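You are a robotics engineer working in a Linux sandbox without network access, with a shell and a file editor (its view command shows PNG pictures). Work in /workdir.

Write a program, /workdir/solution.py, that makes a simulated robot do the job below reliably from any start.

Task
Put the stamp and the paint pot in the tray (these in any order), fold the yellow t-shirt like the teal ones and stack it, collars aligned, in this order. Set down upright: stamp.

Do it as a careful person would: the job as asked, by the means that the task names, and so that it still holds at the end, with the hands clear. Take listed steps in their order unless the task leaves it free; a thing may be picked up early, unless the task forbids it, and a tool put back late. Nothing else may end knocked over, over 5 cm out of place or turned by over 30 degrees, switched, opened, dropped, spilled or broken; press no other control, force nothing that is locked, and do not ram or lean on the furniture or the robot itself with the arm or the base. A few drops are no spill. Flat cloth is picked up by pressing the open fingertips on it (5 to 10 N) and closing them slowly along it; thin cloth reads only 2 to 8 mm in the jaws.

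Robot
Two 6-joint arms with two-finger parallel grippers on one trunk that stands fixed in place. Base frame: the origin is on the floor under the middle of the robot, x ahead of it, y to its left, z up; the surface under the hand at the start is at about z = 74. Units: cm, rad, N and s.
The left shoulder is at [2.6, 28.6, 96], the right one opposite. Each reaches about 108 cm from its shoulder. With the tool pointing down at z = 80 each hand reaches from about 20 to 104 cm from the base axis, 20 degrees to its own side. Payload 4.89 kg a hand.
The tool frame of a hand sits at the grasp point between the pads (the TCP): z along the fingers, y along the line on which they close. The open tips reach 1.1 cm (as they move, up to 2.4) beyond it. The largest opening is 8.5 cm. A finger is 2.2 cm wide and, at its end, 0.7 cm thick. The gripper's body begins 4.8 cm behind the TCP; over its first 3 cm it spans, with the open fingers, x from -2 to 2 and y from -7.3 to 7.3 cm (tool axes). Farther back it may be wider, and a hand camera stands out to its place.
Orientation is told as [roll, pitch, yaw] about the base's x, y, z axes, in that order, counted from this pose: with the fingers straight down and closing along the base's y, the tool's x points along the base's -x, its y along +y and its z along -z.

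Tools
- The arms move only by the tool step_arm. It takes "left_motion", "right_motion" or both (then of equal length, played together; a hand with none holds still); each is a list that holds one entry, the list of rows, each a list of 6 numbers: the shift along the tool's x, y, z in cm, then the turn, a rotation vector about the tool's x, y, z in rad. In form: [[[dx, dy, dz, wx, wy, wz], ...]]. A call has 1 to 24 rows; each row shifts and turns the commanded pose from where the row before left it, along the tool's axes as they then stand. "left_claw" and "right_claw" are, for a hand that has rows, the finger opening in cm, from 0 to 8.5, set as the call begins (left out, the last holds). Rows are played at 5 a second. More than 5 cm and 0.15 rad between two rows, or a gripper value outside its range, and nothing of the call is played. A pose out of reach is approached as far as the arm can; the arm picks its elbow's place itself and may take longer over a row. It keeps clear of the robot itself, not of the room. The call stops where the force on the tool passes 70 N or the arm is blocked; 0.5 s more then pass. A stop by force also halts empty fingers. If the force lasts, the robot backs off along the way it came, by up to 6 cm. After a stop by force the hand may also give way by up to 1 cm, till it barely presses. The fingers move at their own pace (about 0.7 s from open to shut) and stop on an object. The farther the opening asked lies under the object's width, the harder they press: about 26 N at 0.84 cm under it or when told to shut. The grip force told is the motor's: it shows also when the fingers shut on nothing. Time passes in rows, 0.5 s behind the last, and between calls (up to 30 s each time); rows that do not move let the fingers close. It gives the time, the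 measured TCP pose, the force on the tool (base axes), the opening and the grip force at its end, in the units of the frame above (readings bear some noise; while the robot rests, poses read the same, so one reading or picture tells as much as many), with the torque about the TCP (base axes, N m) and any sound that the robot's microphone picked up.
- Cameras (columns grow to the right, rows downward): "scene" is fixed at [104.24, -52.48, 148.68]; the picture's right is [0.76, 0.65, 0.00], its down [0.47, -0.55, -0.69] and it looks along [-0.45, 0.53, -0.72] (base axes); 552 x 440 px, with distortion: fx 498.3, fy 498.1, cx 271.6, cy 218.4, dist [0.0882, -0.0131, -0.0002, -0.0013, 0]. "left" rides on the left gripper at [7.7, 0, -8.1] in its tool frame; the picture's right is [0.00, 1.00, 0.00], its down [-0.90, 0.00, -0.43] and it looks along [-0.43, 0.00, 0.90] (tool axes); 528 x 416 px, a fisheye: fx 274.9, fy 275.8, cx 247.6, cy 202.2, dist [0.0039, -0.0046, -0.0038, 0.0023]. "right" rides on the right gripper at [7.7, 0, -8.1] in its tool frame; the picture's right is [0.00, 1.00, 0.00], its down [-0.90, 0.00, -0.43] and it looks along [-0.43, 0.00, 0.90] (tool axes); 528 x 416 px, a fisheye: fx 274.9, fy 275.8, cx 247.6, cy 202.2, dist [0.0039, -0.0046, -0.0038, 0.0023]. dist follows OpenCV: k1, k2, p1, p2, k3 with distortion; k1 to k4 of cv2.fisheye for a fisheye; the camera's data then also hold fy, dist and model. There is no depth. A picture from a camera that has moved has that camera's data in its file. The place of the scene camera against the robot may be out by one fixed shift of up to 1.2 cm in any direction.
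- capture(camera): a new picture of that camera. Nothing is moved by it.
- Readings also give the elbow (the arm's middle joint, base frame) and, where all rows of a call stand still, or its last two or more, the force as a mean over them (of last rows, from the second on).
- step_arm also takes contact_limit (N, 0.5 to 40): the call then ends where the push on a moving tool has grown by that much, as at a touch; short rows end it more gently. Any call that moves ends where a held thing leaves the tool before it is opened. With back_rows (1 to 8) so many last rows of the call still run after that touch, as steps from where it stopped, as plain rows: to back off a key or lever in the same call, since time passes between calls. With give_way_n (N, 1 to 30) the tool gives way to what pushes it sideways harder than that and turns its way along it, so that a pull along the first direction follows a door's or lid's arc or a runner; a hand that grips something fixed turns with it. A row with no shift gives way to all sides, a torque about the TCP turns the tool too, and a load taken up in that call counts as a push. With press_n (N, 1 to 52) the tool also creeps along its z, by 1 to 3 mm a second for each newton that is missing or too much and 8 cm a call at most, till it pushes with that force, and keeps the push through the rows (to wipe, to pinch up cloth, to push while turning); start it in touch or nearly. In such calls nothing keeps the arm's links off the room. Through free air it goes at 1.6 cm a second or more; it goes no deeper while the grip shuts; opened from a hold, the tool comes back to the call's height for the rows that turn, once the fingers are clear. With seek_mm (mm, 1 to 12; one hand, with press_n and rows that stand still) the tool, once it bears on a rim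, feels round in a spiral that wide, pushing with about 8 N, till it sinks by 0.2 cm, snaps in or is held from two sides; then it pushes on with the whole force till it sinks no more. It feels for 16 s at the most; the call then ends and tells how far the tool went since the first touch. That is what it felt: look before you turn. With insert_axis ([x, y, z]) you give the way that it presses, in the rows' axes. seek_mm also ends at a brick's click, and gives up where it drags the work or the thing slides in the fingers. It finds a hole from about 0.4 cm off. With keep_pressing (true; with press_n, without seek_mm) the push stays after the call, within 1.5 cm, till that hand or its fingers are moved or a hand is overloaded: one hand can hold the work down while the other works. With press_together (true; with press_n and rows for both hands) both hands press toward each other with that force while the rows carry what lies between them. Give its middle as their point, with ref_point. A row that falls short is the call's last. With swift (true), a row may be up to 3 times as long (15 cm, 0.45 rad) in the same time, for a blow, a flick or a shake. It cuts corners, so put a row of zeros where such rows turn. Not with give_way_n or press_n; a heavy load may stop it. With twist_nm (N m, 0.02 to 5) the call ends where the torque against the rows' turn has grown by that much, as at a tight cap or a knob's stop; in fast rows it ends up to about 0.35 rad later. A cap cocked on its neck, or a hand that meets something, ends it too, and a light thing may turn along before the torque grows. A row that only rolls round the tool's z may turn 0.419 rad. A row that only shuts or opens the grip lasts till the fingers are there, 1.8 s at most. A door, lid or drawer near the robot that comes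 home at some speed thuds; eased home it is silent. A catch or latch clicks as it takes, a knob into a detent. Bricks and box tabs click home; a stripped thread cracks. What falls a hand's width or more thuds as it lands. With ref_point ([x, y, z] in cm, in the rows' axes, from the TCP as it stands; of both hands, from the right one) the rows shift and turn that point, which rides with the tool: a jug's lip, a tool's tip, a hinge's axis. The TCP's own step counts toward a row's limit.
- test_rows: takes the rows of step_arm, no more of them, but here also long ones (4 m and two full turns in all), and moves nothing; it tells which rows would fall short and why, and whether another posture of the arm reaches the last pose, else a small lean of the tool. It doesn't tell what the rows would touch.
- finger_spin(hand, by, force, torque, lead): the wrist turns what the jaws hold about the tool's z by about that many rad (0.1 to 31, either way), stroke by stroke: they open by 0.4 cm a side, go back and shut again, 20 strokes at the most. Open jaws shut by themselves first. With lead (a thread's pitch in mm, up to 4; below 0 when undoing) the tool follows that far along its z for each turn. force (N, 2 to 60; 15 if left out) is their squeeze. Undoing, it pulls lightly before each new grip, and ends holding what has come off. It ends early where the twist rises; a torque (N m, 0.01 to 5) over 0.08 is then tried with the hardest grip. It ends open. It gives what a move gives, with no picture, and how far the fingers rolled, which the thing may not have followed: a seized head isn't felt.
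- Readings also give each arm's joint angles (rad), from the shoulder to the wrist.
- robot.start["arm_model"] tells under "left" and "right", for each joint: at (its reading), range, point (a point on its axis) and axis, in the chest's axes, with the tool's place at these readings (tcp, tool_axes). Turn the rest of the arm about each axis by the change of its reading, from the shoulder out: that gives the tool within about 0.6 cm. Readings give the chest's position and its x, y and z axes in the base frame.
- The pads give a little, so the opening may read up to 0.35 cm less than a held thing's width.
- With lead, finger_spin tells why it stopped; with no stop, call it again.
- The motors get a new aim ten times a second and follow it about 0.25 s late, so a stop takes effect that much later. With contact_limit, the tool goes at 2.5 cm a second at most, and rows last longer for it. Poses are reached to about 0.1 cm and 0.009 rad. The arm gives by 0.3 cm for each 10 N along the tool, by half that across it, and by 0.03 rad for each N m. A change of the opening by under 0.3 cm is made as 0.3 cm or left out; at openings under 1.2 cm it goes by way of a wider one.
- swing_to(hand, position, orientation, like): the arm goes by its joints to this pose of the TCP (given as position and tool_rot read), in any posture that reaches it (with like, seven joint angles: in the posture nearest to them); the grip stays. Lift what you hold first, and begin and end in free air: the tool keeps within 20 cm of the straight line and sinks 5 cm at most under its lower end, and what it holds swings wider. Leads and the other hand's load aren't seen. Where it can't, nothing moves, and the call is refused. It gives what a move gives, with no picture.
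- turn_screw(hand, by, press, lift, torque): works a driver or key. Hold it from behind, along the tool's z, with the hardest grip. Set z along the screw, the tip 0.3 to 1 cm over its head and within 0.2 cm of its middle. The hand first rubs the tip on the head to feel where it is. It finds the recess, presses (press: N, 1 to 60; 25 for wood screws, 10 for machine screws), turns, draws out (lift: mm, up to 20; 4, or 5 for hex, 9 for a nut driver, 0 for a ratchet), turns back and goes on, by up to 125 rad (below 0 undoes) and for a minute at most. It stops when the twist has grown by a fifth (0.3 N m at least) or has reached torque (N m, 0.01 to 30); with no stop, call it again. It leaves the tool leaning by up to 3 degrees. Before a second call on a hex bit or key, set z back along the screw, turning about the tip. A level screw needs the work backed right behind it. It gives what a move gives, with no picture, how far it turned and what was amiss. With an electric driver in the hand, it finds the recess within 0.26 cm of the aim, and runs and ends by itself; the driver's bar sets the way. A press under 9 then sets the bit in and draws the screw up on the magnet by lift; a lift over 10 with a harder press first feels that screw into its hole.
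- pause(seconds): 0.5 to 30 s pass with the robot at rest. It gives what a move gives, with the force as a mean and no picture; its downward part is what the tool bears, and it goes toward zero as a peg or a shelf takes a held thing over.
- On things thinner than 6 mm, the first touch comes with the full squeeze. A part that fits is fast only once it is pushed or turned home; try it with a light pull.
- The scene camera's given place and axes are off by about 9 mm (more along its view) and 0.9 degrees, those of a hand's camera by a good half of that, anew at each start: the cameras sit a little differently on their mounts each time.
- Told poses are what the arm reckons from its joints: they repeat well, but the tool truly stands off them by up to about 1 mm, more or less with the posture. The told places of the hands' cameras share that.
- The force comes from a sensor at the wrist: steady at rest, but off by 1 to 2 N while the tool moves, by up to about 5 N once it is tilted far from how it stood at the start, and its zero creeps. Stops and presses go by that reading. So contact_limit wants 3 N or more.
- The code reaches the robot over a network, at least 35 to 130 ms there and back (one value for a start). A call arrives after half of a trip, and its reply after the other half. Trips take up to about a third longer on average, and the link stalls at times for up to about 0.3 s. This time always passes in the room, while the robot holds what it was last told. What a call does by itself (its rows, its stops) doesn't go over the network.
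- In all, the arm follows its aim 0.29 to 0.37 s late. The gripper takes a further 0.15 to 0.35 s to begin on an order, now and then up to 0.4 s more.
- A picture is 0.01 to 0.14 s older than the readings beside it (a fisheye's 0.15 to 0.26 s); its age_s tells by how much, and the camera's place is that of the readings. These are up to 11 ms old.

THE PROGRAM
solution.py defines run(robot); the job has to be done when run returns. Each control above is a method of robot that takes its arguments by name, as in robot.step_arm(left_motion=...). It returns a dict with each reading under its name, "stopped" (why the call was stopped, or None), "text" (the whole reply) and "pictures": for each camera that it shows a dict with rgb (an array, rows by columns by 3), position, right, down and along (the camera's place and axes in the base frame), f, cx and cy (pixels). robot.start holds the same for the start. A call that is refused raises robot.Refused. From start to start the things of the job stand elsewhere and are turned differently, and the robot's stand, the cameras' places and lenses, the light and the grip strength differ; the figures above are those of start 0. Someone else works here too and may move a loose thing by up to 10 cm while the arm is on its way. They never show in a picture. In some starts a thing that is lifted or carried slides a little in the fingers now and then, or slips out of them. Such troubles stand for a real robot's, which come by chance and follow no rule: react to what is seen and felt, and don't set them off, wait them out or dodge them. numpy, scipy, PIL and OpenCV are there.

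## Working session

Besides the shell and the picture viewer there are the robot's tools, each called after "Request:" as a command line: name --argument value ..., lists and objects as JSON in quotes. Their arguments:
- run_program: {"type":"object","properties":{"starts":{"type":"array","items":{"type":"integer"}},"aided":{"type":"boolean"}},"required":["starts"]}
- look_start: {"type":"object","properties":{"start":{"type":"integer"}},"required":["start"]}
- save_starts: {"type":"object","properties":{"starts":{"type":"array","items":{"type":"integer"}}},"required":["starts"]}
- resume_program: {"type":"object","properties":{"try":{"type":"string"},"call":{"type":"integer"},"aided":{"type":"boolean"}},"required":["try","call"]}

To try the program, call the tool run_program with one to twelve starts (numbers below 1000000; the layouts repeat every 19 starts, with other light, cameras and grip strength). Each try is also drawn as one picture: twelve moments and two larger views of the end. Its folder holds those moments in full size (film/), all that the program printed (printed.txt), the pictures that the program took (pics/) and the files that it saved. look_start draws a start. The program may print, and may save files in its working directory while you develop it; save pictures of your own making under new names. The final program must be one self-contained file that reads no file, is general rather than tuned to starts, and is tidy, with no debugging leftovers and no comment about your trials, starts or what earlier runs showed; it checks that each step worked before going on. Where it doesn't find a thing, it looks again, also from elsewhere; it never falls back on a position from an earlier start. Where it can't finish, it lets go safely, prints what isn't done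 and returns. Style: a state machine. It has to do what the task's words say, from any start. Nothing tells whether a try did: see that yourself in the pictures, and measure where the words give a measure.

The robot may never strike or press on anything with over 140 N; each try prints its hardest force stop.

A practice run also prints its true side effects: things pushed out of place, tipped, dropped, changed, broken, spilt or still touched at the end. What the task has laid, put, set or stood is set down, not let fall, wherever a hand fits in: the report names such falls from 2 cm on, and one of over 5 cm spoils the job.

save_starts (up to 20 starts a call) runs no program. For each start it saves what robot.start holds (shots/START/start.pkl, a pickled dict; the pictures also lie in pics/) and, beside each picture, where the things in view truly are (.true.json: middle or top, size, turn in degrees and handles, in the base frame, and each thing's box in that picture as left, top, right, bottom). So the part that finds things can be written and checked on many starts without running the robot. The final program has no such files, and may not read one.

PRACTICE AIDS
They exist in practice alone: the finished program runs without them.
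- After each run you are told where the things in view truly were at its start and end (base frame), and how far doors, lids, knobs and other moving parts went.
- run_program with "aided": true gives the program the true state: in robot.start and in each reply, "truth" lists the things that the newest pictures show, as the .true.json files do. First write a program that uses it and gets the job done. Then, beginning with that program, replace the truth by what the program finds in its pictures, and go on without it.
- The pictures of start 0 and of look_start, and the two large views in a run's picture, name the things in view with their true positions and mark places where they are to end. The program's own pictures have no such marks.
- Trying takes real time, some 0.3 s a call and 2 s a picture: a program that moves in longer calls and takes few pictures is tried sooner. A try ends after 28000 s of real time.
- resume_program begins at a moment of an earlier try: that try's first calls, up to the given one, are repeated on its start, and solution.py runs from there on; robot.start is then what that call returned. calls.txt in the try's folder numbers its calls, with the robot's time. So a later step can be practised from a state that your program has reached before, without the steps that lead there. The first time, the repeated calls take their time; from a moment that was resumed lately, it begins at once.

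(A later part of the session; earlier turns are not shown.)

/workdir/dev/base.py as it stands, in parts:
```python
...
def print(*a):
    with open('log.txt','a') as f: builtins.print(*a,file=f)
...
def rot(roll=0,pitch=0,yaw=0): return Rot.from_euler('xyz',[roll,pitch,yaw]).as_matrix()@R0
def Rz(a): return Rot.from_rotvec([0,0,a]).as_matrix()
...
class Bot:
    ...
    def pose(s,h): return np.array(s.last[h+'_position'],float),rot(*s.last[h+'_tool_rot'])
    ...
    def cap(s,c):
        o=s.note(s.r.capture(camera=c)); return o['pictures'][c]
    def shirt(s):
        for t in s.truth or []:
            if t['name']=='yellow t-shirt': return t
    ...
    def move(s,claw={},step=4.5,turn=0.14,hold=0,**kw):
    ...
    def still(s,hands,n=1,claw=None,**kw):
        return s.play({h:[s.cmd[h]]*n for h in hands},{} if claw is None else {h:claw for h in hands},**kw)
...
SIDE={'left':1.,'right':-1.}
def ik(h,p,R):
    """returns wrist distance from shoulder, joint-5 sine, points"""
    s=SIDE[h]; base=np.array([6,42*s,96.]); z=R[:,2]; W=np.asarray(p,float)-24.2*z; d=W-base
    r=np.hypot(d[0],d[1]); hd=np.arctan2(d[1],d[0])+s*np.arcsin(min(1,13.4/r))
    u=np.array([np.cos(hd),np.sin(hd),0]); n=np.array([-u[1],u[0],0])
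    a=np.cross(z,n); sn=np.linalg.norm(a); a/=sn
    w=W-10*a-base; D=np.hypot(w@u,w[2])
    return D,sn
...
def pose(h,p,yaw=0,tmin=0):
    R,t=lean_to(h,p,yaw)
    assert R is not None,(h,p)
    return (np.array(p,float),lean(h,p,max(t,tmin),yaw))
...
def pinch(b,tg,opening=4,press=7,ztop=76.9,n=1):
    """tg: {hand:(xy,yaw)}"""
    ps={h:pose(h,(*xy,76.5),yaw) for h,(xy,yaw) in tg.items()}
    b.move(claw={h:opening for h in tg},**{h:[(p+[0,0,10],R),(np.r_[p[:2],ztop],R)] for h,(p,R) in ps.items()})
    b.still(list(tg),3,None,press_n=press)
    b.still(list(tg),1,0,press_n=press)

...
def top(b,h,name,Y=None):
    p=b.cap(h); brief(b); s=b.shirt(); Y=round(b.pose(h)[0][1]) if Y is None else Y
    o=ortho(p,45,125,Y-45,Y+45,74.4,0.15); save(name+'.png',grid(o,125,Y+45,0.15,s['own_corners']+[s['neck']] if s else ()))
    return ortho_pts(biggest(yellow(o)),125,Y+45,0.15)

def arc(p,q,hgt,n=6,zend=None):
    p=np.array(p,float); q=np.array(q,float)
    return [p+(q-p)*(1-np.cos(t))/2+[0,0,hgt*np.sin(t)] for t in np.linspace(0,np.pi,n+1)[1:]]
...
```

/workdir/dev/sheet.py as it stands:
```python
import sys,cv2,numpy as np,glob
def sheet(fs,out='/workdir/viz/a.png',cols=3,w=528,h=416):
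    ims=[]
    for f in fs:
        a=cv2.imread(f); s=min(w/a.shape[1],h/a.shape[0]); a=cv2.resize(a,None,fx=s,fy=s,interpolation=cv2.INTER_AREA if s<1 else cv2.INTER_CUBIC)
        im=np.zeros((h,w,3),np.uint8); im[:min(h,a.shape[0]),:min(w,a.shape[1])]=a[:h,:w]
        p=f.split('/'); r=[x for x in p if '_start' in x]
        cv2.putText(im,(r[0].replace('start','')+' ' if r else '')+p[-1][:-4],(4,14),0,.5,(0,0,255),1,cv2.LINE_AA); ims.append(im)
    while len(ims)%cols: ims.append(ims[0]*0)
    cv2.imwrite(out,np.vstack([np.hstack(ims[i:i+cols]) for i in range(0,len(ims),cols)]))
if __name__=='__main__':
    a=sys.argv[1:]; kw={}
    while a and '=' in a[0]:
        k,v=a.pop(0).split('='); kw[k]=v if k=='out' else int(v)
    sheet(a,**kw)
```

```bash
cd /workdir; cat runs/011_start17/log.txt | cut -c1-260; ls runs/011_start17/pics; python3 dev/sheet.py cols=4 w=480 h=400 runs/011_start17/a[013].png runs/011_start17/pics/*.png
```

```text
   shirt {'centre': [77.0, 5.2, 74.7], 'own_corners': [[100.4, 12.1, 77.2], [99.5, 1.9, 76.7], [64.0, 4.0, 75.2], [65.1, 6.1, 74.7]], 'neck': [56.1, 4.4, 72.2], 'lies_open': 0.56, 'top_z': 77.5}
45.907999999999994 0.5286200000000019
[-9.58959  9.77979]
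  [175.5 +3.5s real 2.9] l [88.09, 20.64, 99.99] F[-0.6, -0.4, 1.4] gap 8.5 gf 0.0 r [89.75, -7.28, 100.1] F[0.2, 0.2, 0.3] gap 8.5 gf 0.1 
  [177.8 +2.3s real 5.1] l [99.48, 15.14, 77.37] F[-0.2, -0.7, 3.5] gap 4.52 gf 0.1 r [100.44, -0.24, 77.7] F[-1.5, -0.5, 4.4] gap 4.56 gf 0.0 
  [179.0 +1.2s real 7.9] l [99.49, 15.14, 77.33] F[-1.2, -0.8, 5.7] gap 4.56 gf 0.8 r [100.56, -0.28, 77.45] F[-0.8, 0.6, 4.4] gap 4.6 gf 0.1 
  [181.3 +2.3s real 13.3] l [99.7, 15.15, 76.94] F[-1.1, -0.2, 6.2] gap 0.23 gf 34.8 r [101.22, -0.12, 76.48] F[-0.3, -0.2, 1.6] gap 0.0 gf 29.8 
   SHORT ['right'] [array([100.6,  -0.3,  77.4])] 
  [185.6 +4.3s real 29.6] l [55.64, 13.47, 77.72] F[0.3, -1.4, 2.2] gap 0.23 gf 35.0 r [56.82, -4.16, 77.72] F[0.4, 0.3, 0.8] gap 0.0 gf 28.5 
  [187.0 +1.4s real 8.0] l [55.73, 13.5, 77.72] F[0.1, -1.2, 2.0] gap 2.54 gf 0.1 r [56.82, -4.16, 77.72] F[0.5, 0.1, 0.9] gap 2.5 gf 0.1 
  [189.0 +2.0s real 8.9] l [49.37, 16.22, 91.89] F[-0.6, -1.5, 1.5] gap 2.54 gf 0.1 r [50.79, -7.68, 91.87] F[0.4, 0.5, 0.1] gap 2.5 gf 0.0 
  [192.3 +3.3s real 2.8] l [65.98, 37.84, 104.96] F[-0.3, -0.4, 1.1] gap 8.5 gf 0.1 r [62.09, 4.06, 111.9] F[0.1, 0.2, 0.5] gap 8.5 gf 0.1 
   shirt {'centre': [70.2, 6.9, 75.3], 'own_corners': [[57.3, 12.4, 77.3], [77.0, 14.8, 78.2], [64.5, 4.3, 75.2], [65.6, 6.4, 74.7]], 'neck': [56.5, 4.8, 72.4], 'lies_open': 0.33, 'top_z': 79.7}
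0.3341090000000008 28.422522499999992 0.34710000000000374 {'name': 'yellow t-shirt', 'centre': [70.2, 6.9, 75.3], 'corners': [[80.2, 17.5, 74.2], [56.5, 14.9, 74.3], [57.5, -6.2, 74.6], [81.9, -1.4, 76.6]], 'top_z': 79.7, 'own_corners': [[57.3, 12.4, 77.3], [7
  [195.6 +3.3s real 2.0] l [71.94, 30.89, 83.93] F[0.6, -0.1, 1.1] gap 8.5 gf 0.2 
  [198.8 +3.2s real 3.1] l [79.96, 27.91, 91.97] F[0.3, -0.8, 1.2] gap 8.5 gf 0.0 
  [202.3 +3.5s real 5.5] r [82.53, 6.65, 77.61] F[0.5, -0.1, 1.3] gap 6.04 gf 0.0 
  [203.5 +1.2s real 8.1] r [82.47, 6.66, 77.01] F[0.0, 0.1, 2.7] gap 6.04 gf 0.5 
  [205.6 +2.1s real 16.7] r [82.59, 6.61, 76.95] F[-1.0, -0.3, 6.2] gap 0.31 gf 35.7 
  [208.1 +2.5s real 17.1] r [70.33, 6.58, 104.6] F[0.2, 0.1, -0.5] gap 0.31 gf 35.8 
  [211.3 +3.2s real 22.4] l [80.19, -5.08, 99.75] F[0.7, -0.5, 0.9] gap 8.5 gf 0.1 r [90.33, -36.85, 106.75] F[-0.3, -0.2, 0.3] gap 0.27 gf 35.9 
  [213.4 +2.1s real 16.6] r [83.35, -36.32, 93.75] F[0.3, -0.1, 1.0] gap 0.27 gf 35.7 
  [215.8 +2.4s real 19.2] r [68.72, -35.3, 80.96] F[0.9, -0.4, 1.3] gap 0.27 gf 35.4 
  [217.1 +1.3s real 9.2] r [68.74, -35.3, 80.95] F[0.8, 0.0, 2.5] gap 3.0 gf 0.0 
  [222.5 +5.4s real 16.8] l [65.96, 30.74, 105.02] F[-0.2, -0.5, 0.5] gap 8.5 gf 0.1 r [67.69, -35.62, 102.35] F[-0.6, -0.3, 0.6] gap 3.0 gf 0.1 
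  [224.0 +1.5s real 2.4] l [65.97, 30.74, 105.02] F[0.0, -0.6, 0.6] gap 8.5 gf 0.1 r [69.87, -35.97, 107.67] F[0.0, -0.1, -0.2] gap 3.0 gf 0.1 
  [225.8 +1.8s real 2.1] r [69.87, -35.99, 107.67] F[0.3, -0.2, 0.0] gap 8.5 gf 0.1 
   shirt {'centre': [85.1, -33.3, 79.5], 'own_corners': [[97.3, -29.5, 76.9], [78.8, -30.8, 79.0], [85.1, -29.0, 79.2], [86.4, -28.9, 78.9]], 'neck': [78.5, -25.2, 76.9], 'lies_open': 0.24, 'top_z': 84.3}
{'name': 'yellow t-shirt', 'centre': [85.1, -33.3, 79.5], 'corners': [[88.3, -20.1, 74.2], [70.0, -36.5, 80.1], [85.2, -43.3, 78.8], [97.3, -29.5, 76.9]], 'top_z': 84.3, 'own_corners': [[97.3, -29.5, 76.9], [78.8, -30.8, 79.0], [85.1, -29.0, 79.2], [86.4, -28.
117_right.json
117_right.png
118_right.json
118_right.png
125_scene.json
125_scene.png
129_right.json
129_right.png
136_right.json
136_right.png
137_left.json
137_left.png
140_left.json
140_left.png
142_left.json
142_left.png
144_left.json
144_left.png
146_left.json
146_left.png
152_right.json
152_right.png
```

View /workdir/viz/a.png

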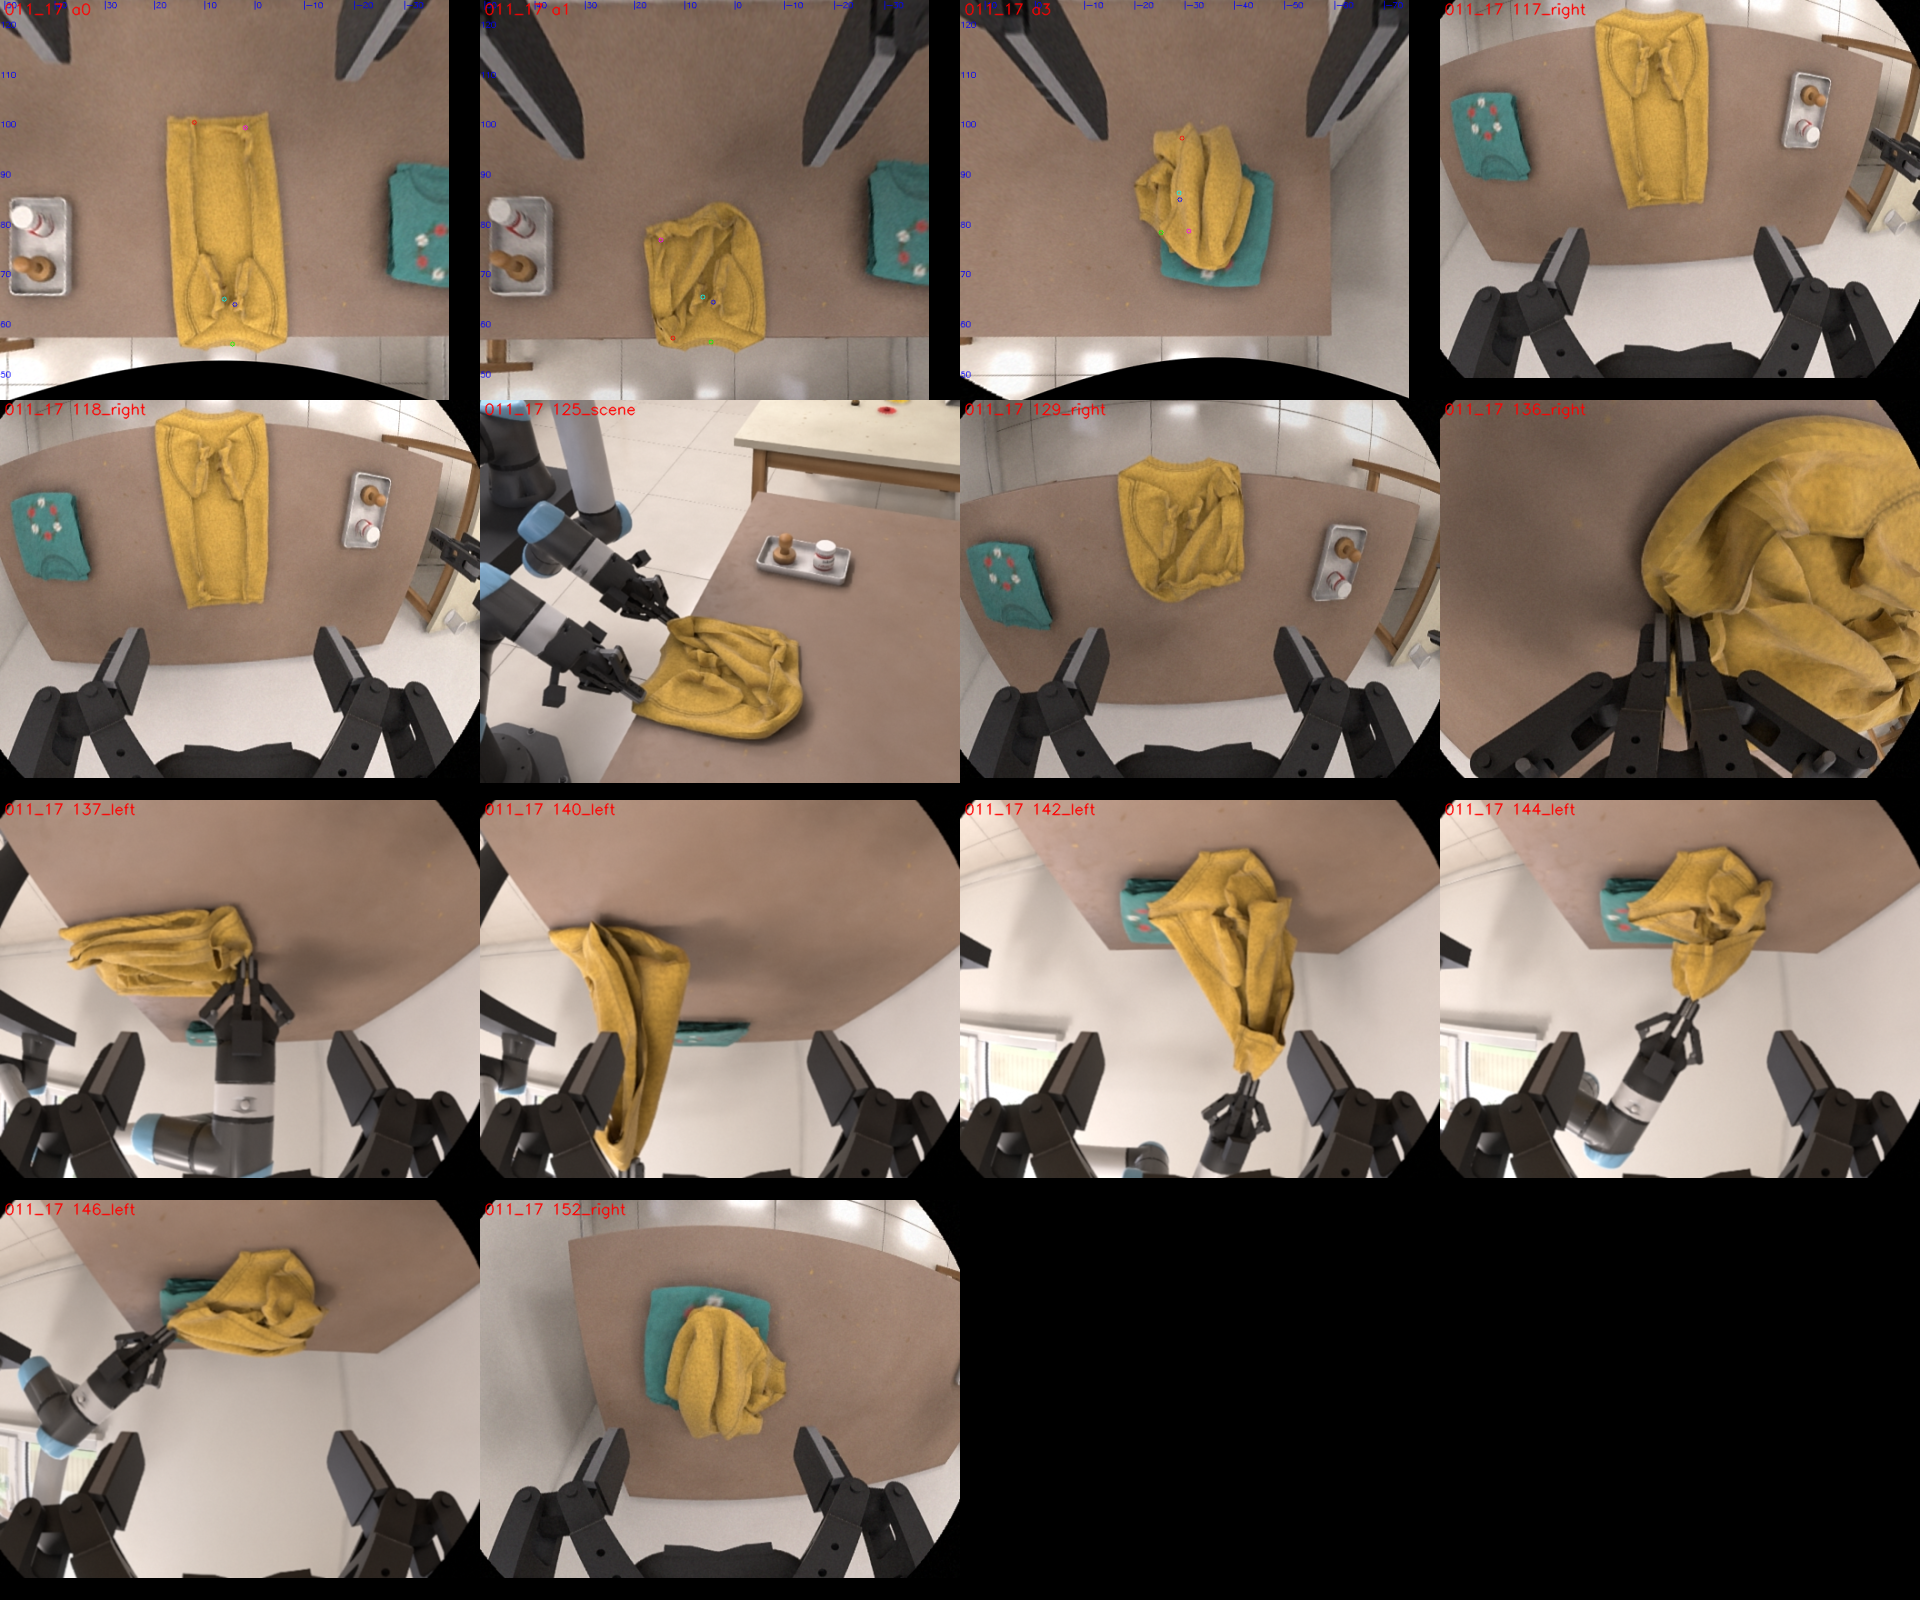

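```bash
cd /workdir; cat >> dev/base.py <<'E'
def fwd(t,yaw,head=0): return Rz(head)@Rot.from_rotvec([0,-t,0]).as_matrix()@rot(0,0,yaw)
def level(h,p,head,tmin=0,maxd=80):
    for t in np.arange(tmin,1.2,0.03):
        R=fwd(t,0,head)
        if ik(h,p,R)[0]<maxd: return np.array(p,float),R
    raise ValueError((h,p))
def pinch2(b,tg,opening=4,press=7,ztop=76.9):
    ps={h:level(h,(*xy,80),head) for h,(xy,head) in tg.items()}
    b.move(claw={h:opening for h in tg},**{h:[(np.r_[p[:2],76.5]-9*R[:,2],R),(np.r_[p[:2],ztop],R)] for h,(p,R) in ps.items()})
    b.still(list(tg),3,None,press_n=press)
    o=b.still(list(tg),1,0,press_n=press)
    return all(o[h+'_finger_gap']>0.1 for h in tg)
E
cat > /tmp/e.py <<'E'
def run(robot):
    b=Bot(robot); Y=6
    P=top(b,'right','a0',Y)
    o=np.array([55.0,4.7]); u=np.array([1,0.058]); v=np.array([-0.058,1])
    W=lambda a,l,z=None: o+u*a+v*l if z is None else np.r_[o+u*a+v*l,z]
    yw={h:-SIDE[h]*np.pi/2 for h in SIDE}; dg={h:-SIDE[h]*0.75 for h in SIDE}
    A=(P-o)@u; B=(P-o)@v; L=np.percentile(A,99); print(L,np.percentile(A,0.3))
    lat=np.percentile(B[A>L-4],[1,99]); print(lat)
    ls={'left':lat[1]-2,'right':lat[0]+2}
    b.move(**{h:level(h,W(L-12,SIDE[h]*14,100),dg[h],0.3) for h in SIDE})
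    if not pinch2(b,{h:(W(L-1.8,ls[h]),dg[h]) for h in SIDE},opening=4.5,ztop=77.2): return
    path={}
    for h in SIDE:
        ps=arc(W(L-1.8,ls[h],77.5),W(1.5,SIDE[h]*8.8,77.8),15,8); path[h]=[]
        for i,p in enumerate(ps):
            path[h].append(level(h,p,dg[h],0.5) if i<3 else (p,fwd(0.5+0.4*(i-2)/5,dg[h]*(1+(i-2)/5),0.058)))
    b.move(step=4,**path)
    b.cap('scene')
    b.still(list(SIDE),1,2.5)
    b.move(step=3,**{h:[(W(-3,SIDE[h]*8.8,79),None),(W(-5,SIDE[h]*12,92),None)] for h in SIDE})
    b.move(left=[pose('left',(66,Y+32,105),yw['left'],0.4)],right=[pose('right',(62,Y-2,112),0,0.1)],claw={h:8.5 for h in SIDE})
    P=top(b,'right','a1',Y)
    A=(P-o)@u; a0=np.percentile(A,0.3); a1=np.percentile(A,99.5); lat=np.mean(np.percentile((P-o)@v,[1,99])); print(a0,a1,lat,b.shirt())
    b.move(left=(np.array([72,Y+22,92.]),Rz(-np.pi/2)@fwd(0.7,0)))
    b.cap('left')
    pinch(b,{'right':(W(a1-1.5,lat),yw['right']+0.058)},opening=6,ztop=77.6)
    b.cap('right'); b.cap('left')
    c=np.array([79.5,-36.1]); ang=np.radians(-4); d=np.array([np.cos(ang),np.sin(ang)])
    G=lambda a,z,t:(np.r_[c+d*a,z],fwd(t,yw['right'],ang))
    p=b.cmd['right'][0]
    b.move(right=[(p+[-3,0,12],None),(p+[-12,0,28],None)])
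    b.cap('left');b.cap('scene')
    b.move(right=[G(11,107,0.3)],left=(np.array([80,-5,100.]),Rz(-np.pi/2)@fwd(0.9,0)))
    b.cap('left')
    b.move(right=[G(11,103,0.3),G(4,94,0.5)],step=2.5)
    b.cap('left')
    b.move(right=[G(-5,86,0.7),G(-10.8,81.3,0.8)],step=2.5)
    b.cap('left')
    b.still(['right'],1,3)
    b.move(right=[G(-14.5,82.5,0.8),G(-16,92,0.8),pose('right',(70,-36,108),0,0.1)],left=pose('left',(66,Y+25,105),0,0),claw={'right':3})
    b.still(['right'],1,8.5)
    top(b,'right','a3',-30); print(b.shirt())
E
cat dev/base.py /tmp/e.py > solution.py
```

```text
(no output)
```

Request:
resume_program --try "009_start17" --call 86 --aided true

```text
start 17: the program ran to its end; ended at 229 s after 32 calls; force stops 0; side effects: none; picture: runs/012_start17/film.png
truly, at the start (base frame, cm): stamp middle [74.1, 12.0, 77.1], turned 46.0 degrees; tray top [76.0, 42.0, 74.4], turned -90.0 degrees; paint pot middle [85.6, 12.4, 76.7], turned 37.0 degrees; yellow t-shirt middle [80.4, -4.4, 77.0], its own corners (two of the hem, then the upper outer ends) [[72.8, -2.0, 74.2], [79.2, -7.2, 74.5], [78.8, -12.9, 74.1], [75.4, 4.8, 74.1]], the middle of its top edge [90.2, -7.4, 74.9], 18% lying open; tray middle [76.0, 42.0, 75.1], turned -90.0 degrees; folded teal t-shirt middle [79.5, -36.1, 77.1], turned -94.0 degrees; folded teal t-shirt middle [80.4, -37.3, 75.0], turned -97.0 degrees
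truly, at the end (base frame, cm): stamp middle [71.7, 42.0, 77.5], turned 46.0 degrees; tray top [76.0, 42.0, 74.4], turned -90.0 degrees; paint pot middle [80.3, 42.1, 77.1], turned 42.0 degrees; yellow t-shirt middle [78.1, -36.5, 80.0], its own corners (two of the hem, then the upper outer ends) [[88.2, -28.9, 78.3], [83.9, -42.2, 78.3], [77.3, -38.6, 81.3], [77.4, -36.8, 80.4]], the middle of its top edge [87.5, -39.3, 82.3], 25% lying open; folded teal t-shirt middle [79.5, -36.1, 77.1], turned -94.0 degrees; tray middle [76.0, 42.0, 75.1], turned -90.0 degrees; folded teal t-shirt middle [80.4, -37.3, 75.0], turned -97.0 degrees
```

```bash
cd /workdir; R=$(ls -d runs/* | tail -1); cat $R/log.txt | cut -c1-200; python3 dev/sheet.py cols=4 w=480 h=400 $R/a[13].png $(ls $R/pics/*.png | tail -n +3)
```

```text
   shirt {'centre': [77.0, 5.2, 74.7], 'own_corners': [[100.4, 12.1, 77.2], [99.5, 1.9, 76.7], [64.0, 4.0, 75.2], [65.1, 6.1, 74.7]], 'neck': [56.1, 4.4, 72.2], 'lies_open': 0.56, 'top_z': 77.5}
45.905825 0.5291150000000026
[-9.61926  9.76596]
  [174.4 +2.4s real 1.2] l [88.16, 20.62, 99.96] F[-0.3, -0.8, 1.3] gap 8.5 gf 0.1 r [89.77, -7.31, 100.08] F[1.0, -0.2, 0.1] gap 8.5 gf 0.0 
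  [177.1 +2.7s real 6.9] l [98.7, 15.09, 77.29] F[-0.1, -0.5, 1.1] gap 4.52 gf 0.0 r [99.62, -0.41, 77.31] F[0.4, -0.4, -0.1] gap 4.52 gf 0.4 
  [178.3 +1.2s real 4.8] l [98.84, 14.93, 76.8] F[-0.5, -0.2, 2.7] gap 4.52 gf 0.1 r [100.02, -0.06, 76.82] F[-0.6, -1.4, 5.2] gap 4.56 gf 1.3 
  [182.8 +4.5s real 28.7] l [98.83, 14.78, 76.95] F[-1.3, -2.2, 7.7] gap 0.39 gf 36.1 r [100.04, 0.28, 77.02] F[-1.5, 2.9, 8.5] gap 0.43 gf 22.6 
  [188.1 +5.3s real 35.3] l [56.1, 13.64, 77.42] F[-0.4, -1.9, 2.2] gap 0.35 gf 35.8 r [57.04, -4.12, 77.47] F[0.0, 1.0, 2.6] gap 0.27 gf 35.7 
  [189.6 +1.5s real 6.8] l [56.09, 13.64, 77.42] F[-0.6, -1.2, 1.9] gap 2.5 gf 0.1 r [57.02, -4.12, 77.42] F[-0.1, 0.3, 3.0] gap 2.5 gf 0.1 
  [191.6 +2.0s real 7.9] l [49.43, 16.4, 91.67] F[0.1, -1.6, 1.8] gap 2.5 gf 0.0 r [50.88, -7.66, 91.59] F[0.6, 0.0, 0.2] gap 2.5 gf 0.1 
  [194.9 +3.3s real 3.4] l [66.18, 37.96, 104.77] F[-0.4, -0.8, 0.9] gap 8.5 gf 0.0 r [62.25, 4.0, 111.59] F[-0.1, 0.1, 0.7] gap 8.5 gf 0.1 
   shirt {'centre': [66.7, 5.2, 75.1], 'own_corners': [[54.4, 15.3, 70.1], [54.9, -4.8, 70.5], [65.4, 4.6, 75.3], [66.4, 6.4, 74.6]], 'neck': [56.8, 4.9, 73.0], 'lies_open': 0.3, 'top_z': 77.9}
-0.8701239999999921 22.188689000000004 0.46245000000000314 {'name': 'yellow t-shirt', 'centre': [66.7, 5.2, 75.1], 'corners': [[76.2, 16.7, 75.3], [53.6, 15.5, 73.8], [53.7, -6.0, 71.7], [77.2, -5.6, 
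  [196.9 +2.0s real 1.6] l [72.11, 27.98, 91.72] F[0.4, -0.6, 1.3] gap 8.5 gf 0.2 
  [200.4 +3.5s real 3.5] r [75.75, 6.32, 77.09] F[0.1, 0.2, 0.7] gap 6.04 gf 0.0 
  [201.6 +1.2s real 6.0] r [75.79, 6.3, 76.47] F[-0.2, -0.1, 2.4] gap 6.04 gf 0.4 
   SHORT ['right'] [array([75.7,  6.4, 77.6])] 
  [207.3 +5.7s real 36.9] r [75.82, 6.29, 76.88] F[-1.4, -0.9, 6.8] gap 0.86 gf 7.4 
  [209.7 +2.4s real 15.9] r [63.69, 6.23, 104.49] F[0.0, -0.3, -0.3] gap 0.82 gf 5.6 
  [213.7 +4.0s real 21.3] l [80.22, -4.9, 99.58] F[0.5, -0.7, 0.8] gap 8.5 gf 0.1 r [90.39, -36.95, 106.61] F[0.1, 0.1, -0.2] gap 0.82 gf 5.1 
  [215.8 +2.1s real 12.8] r [83.39, -36.41, 93.7] F[0.0, -0.1, 0.7] gap 0.74 gf 4.6 
  [218.1 +2.3s real 14.8] r [68.7, -35.41, 80.92] F[0.8, -0.4, 1.4] gap 0.82 gf 4.8 
  [219.5 +1.4s real 7.6] r [68.7, -35.41, 80.93] F[1.0, -0.5, 2.1] gap 3.0 gf 0.0 
  [225.8 +6.3s real 14.9] l [66.18, 30.92, 104.73] F[0.3, -0.1, 0.6] gap 8.5 gf 0.0 r [67.72, -35.72, 102.35] F[-0.7, -0.4, 0.8] gap 3.0 gf 0.0 
  [227.2 +1.4s real 1.3] l [66.19, 30.93, 104.73] F[0.5, -0.5, 0.7] gap 8.5 gf 0.2 r [69.98, -35.98, 107.63] F[-0.2, -0.1, 0.2] gap 3.0 gf 0.0 
  [228.9 +1.7s real 0.8] r [69.97, -36.0, 107.62] F[-0.3, 0.0, 0.3] gap 8.5 gf 0.0 
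   shirt {'centre': [78.1, -36.5, 80.0], 'own_corners': [[88.2, -28.9, 78.3], [83.9, -42.2, 78.3], [77.3, -38.6, 81.3], [77.4, -36.8, 80.4]], 'neck': [87.5, -39.3, 82.3], 'lies_open': 0.25, 'top_z': 8
{'name': 'yellow t-shirt', 'centre': [78.1, -36.5, 80.0], 'corners': [[69.8, -25.9, 80.8], [70.1, -47.7, 79.4], [87.5, -45.8, 79.7], [89.8, -27.7, 79.4]], 'top_z': 84.0, 'own_corners': [[88.2, -28.9, 
```

View /workdir/viz/a.png

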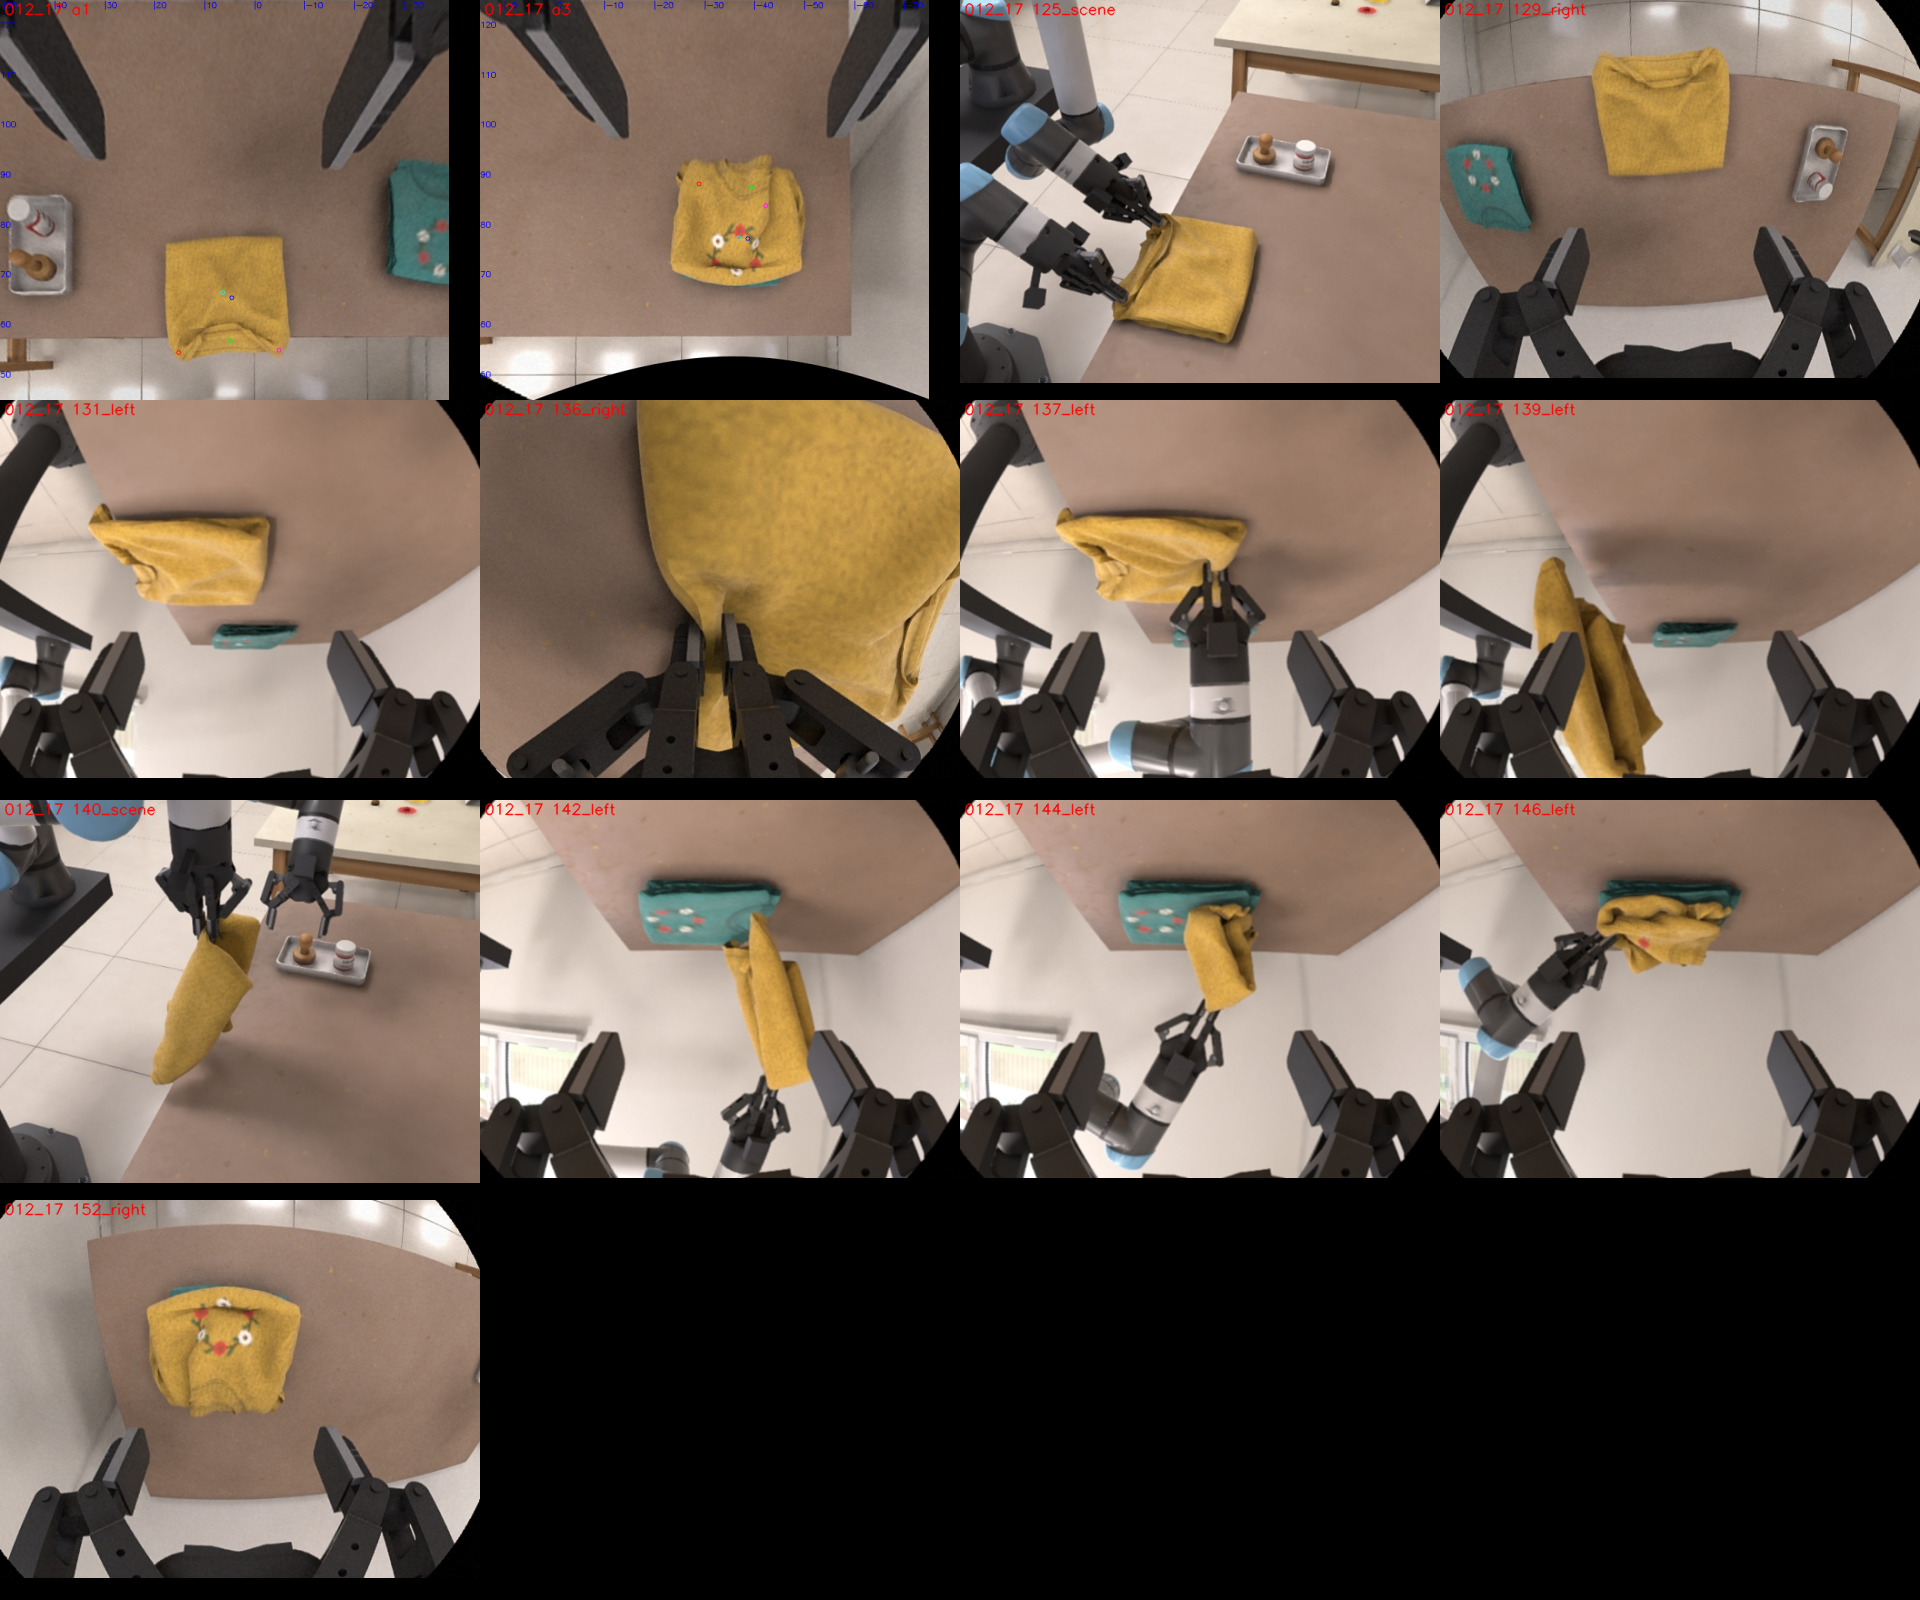

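```bash
cd /workdir; R=runs/012_start17; ls $R/film; tail -1 $R/log.txt; python3 - <<'E'
import cv2,numpy as np
R='/workdir/runs/012_start17/'
a=cv2.imread(R+'film.png'); print(a.shape)
b=cv2.imread(R+'pics/152_right.png')[70:270,130:380]; c=cv2.imread(R+'pics/146_left.png')[60:260,120:370]
im=np.hstack([cv2.resize(x,None,fx=3,fy=3,interpolation=cv2.INTER_CUBIC) for x in (b,c)])
h=a.shape[0]; e=a[int(h*0.52):]; e=cv2.resize(e,(1500,int(e.shape[0]*1500/e.shape[1])))
cv2.imwrite('/workdir/viz/a.png',np.vstack([im,e]))
E
```

```text
00_172s.png
01_183s.png
02_183s.png
03_188s.png
04_188s.png
05_200s.png
06_200s.png
07_210s.png
08_210s.png
09_226s.png
10_226s.png
11_229s.png
{'name': 'yellow t-shirt', 'centre': [78.1, -36.5, 80.0], 'corners': [[69.8, -25.9, 80.8], [70.1, -47.7, 79.4], [87.5, -45.8, 79.7], [89.8, -27.7, 79.4]], 'top_z': 84.0, 'own_corners': [[88.2, -28.9, 78.3], [83.9, -42.2, 78.3], [77.3, -38.6, 81.3], [77.4, -36.8, 80.4]], 'lies_open': 0.25, 'neck': [87.5, -39.3, 82.3]}
(1000, 1280, 3)
```

View /workdir/viz/a.png

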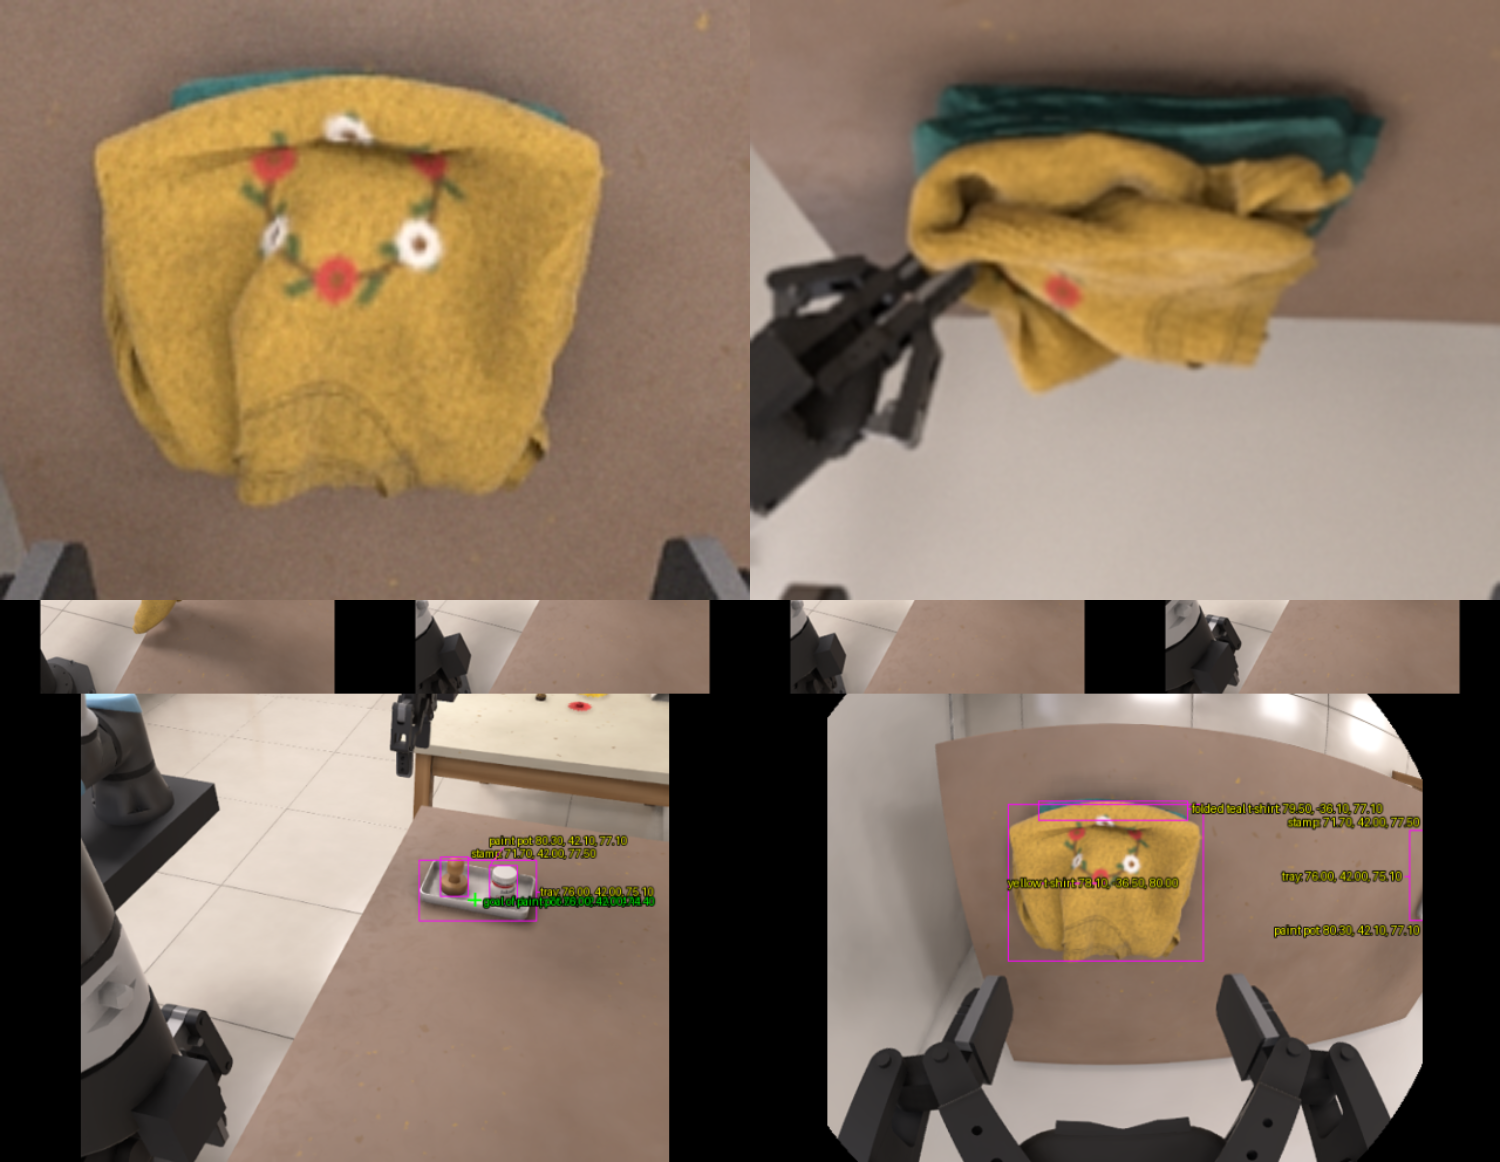

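```bash
cd /workdir; cat > /tmp/e.py <<'E'
def run(robot):
    b=Bot(robot); Y=6
    o=np.array([55.5,4.7]); u=np.array([1,0.058]); v=np.array([-0.058,1])
    W=lambda a,l,z=None: o+u*a+v*l if z is None else np.r_[o+u*a+v*l,z]
    yw={h:-SIDE[h]*np.pi/2+0.058 for h in SIDE}
    L=45.6
    b.move(**{h:pose(h,W(7,SIDE[h]*14,100),yw[h]) for h in SIDE})
    pinch(b,{h:(W(6.5,SIDE[h]*9),yw[h]) for h in SIDE},opening=4,ztop=77.0)
    b.move(step=2.5,**{h:[(W(6.5,SIDE[h]*9,78.5),None),(W(13.5,SIDE[h]*9,78.5),None),(W(13.5,SIDE[h]*9,77.5),None)] for h in SIDE})
    b.still(list(SIDE),1,3.5)
    b.move(left=[(W(13.5,9,88),None),pose('left',(66,Y+28,105),yw['left'])],right=[(W(13.5,-9,88),None),pose('right',(64,Y-2,114),0,0.1)])
    b.still(list(SIDE),1,8.5)
    P=top(b,'right','a0',Y)
    A=(P-o)@u; a0=np.percentile(A,0.3); print(a0); o=o+u*a0
    b.move(**{h:pose(h,W(2,SIDE[h]*14,100),yw[h]) for h in SIDE})
    pinch(b,{h:(W(1.8,SIDE[h]*8.5),yw[h]) for h in SIDE},opening=4.5,ztop=77.0)
    o=np.array([41.,3.86])
    path={}
    for h in SIDE:
        s=SIDE[h]; path[h]=[(b.cmd[h][0]+[-2,0,2],None),(W(1.8,s*8.7,78.5),None)]
        path[h]+=[(p,fwd(-0.1*i/7,yw[h])) for i,p in enumerate(arc(W(1.8,s*8.7,78.5),W(L-1.0,s*8.7,78),15,8))]
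    b.move(step=3.5,**path)
    b.cap('scene')
    b.still(list(SIDE),1,2.5)
    b.move(step=2,**{h:[(W(L+1.5,SIDE[h]*8.7,78.5),rot(0,0,yw[h])),(W(L+1.5,SIDE[h]*8.7,86),None)] for h in SIDE})
    b.move(left=[pose('left',(66,Y+32,105),yw['left'],0.4)],right=[pose('right',(66,Y-2,112),0,0.1)],claw={h:8.5 for h in SIDE})
    P=top(b,'right','a1',Y)
    A=(P-o)@u; am=np.mean(np.percentile(A,[1,99])); l0,l1=np.percentile((P-o)@v,[1,99]); print(am,l0,l1,b.shirt())
    b.move(left=(np.array([52,-5,100.]),fwd(0.5,0,-0.6)),right=pose('right',W(am,l0+1.2,100),0.058))
    pinch(b,{'right':(W(am,l0+1.2),0.058)},opening=6,ztop=77.6)
    b.cap('right'); b.cap('left')
    c=np.array([79.5,-36.1]); ang=np.radians(-4); d=np.array([np.sin(ang),-np.cos(ang)])
    G=lambda a,z,t:(np.r_[c+d*a,z],fwd(t,-np.pi/2,ang+np.pi/2))
    p=b.cmd['right'][0]
    b.move(right=[(p+[0,-2,2],None),G(-20,82,0.2),G(-13,86,0.3),G(-8,86,0.3)],step=2.5)
    b.cap('left')
    b.move(right=[G(0,85,0.3)],step=2.5)
    b.cap('left')
    b.move(right=[G(5,83.5,0.3),G(10,81.5,0.3)],step=2.5)
    b.cap('left')
    b.still(['right'],1,3.5)
    b.move(right=[G(12,82.5,0.3),G(13,92,0.3),pose('right',(70,-36,108),0,0.1)],left=(np.array([72,-8,92.]),Rz(-np.pi/2)@fwd(0.8,0)))
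    b.still(['right'],1,8.5)
    top(b,'right','a3',-30); b.cap('left'); print(b.shirt())
E
cat dev/base.py /tmp/e.py > solution.py
```

```text
(no output)
```

Request:
resume_program --try "009_start17" --call 86 --aided true

```text
start 17: the program ran to its end; ended at 240 s after 37 calls; force stops 0; side effects: none; picture: runs/013_start17/film.png
truly, at the start (base frame, cm): stamp middle [74.1, 12.0, 77.1], turned 46.0 degrees; tray top [76.0, 42.0, 74.4], turned -90.0 degrees; paint pot middle [85.6, 12.4, 76.7], turned 37.0 degrees; yellow t-shirt middle [80.4, -4.4, 77.0], its own corners (two of the hem, then the upper outer ends) [[72.8, -2.0, 74.2], [79.2, -7.2, 74.5], [78.8, -12.9, 74.1], [75.4, 4.8, 74.1]], the middle of its top edge [90.2, -7.4, 74.9], 18% lying open; tray middle [76.0, 42.0, 75.1], turned -90.0 degrees; folded teal t-shirt middle [79.5, -36.1, 77.1], turned -94.0 degrees; folded teal t-shirt middle [80.4, -37.3, 75.0], turned -97.0 degrees
truly, at the end (base frame, cm): stamp middle [71.7, 42.0, 77.5], turned 46.0 degrees; tray top [76.0, 42.0, 74.4], turned -90.0 degrees; paint pot middle [80.3, 42.1, 77.1], turned 42.0 degrees; yellow t-shirt middle [78.3, -36.1, 79.4], its own corners (two of the hem, then the upper outer ends) [[87.9, -22.0, 74.3], [86.7, -40.9, 78.9], [77.3, -34.5, 78.6], [80.9, -33.8, 79.3]], the middle of its top edge [86.3, -40.3, 80.9], 28% lying open; folded teal t-shirt middle [79.5, -36.2, 77.1], turned -94.0 degrees; folded teal t-shirt middle [80.4, -37.3, 75.0], turned -96.0 degrees
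```

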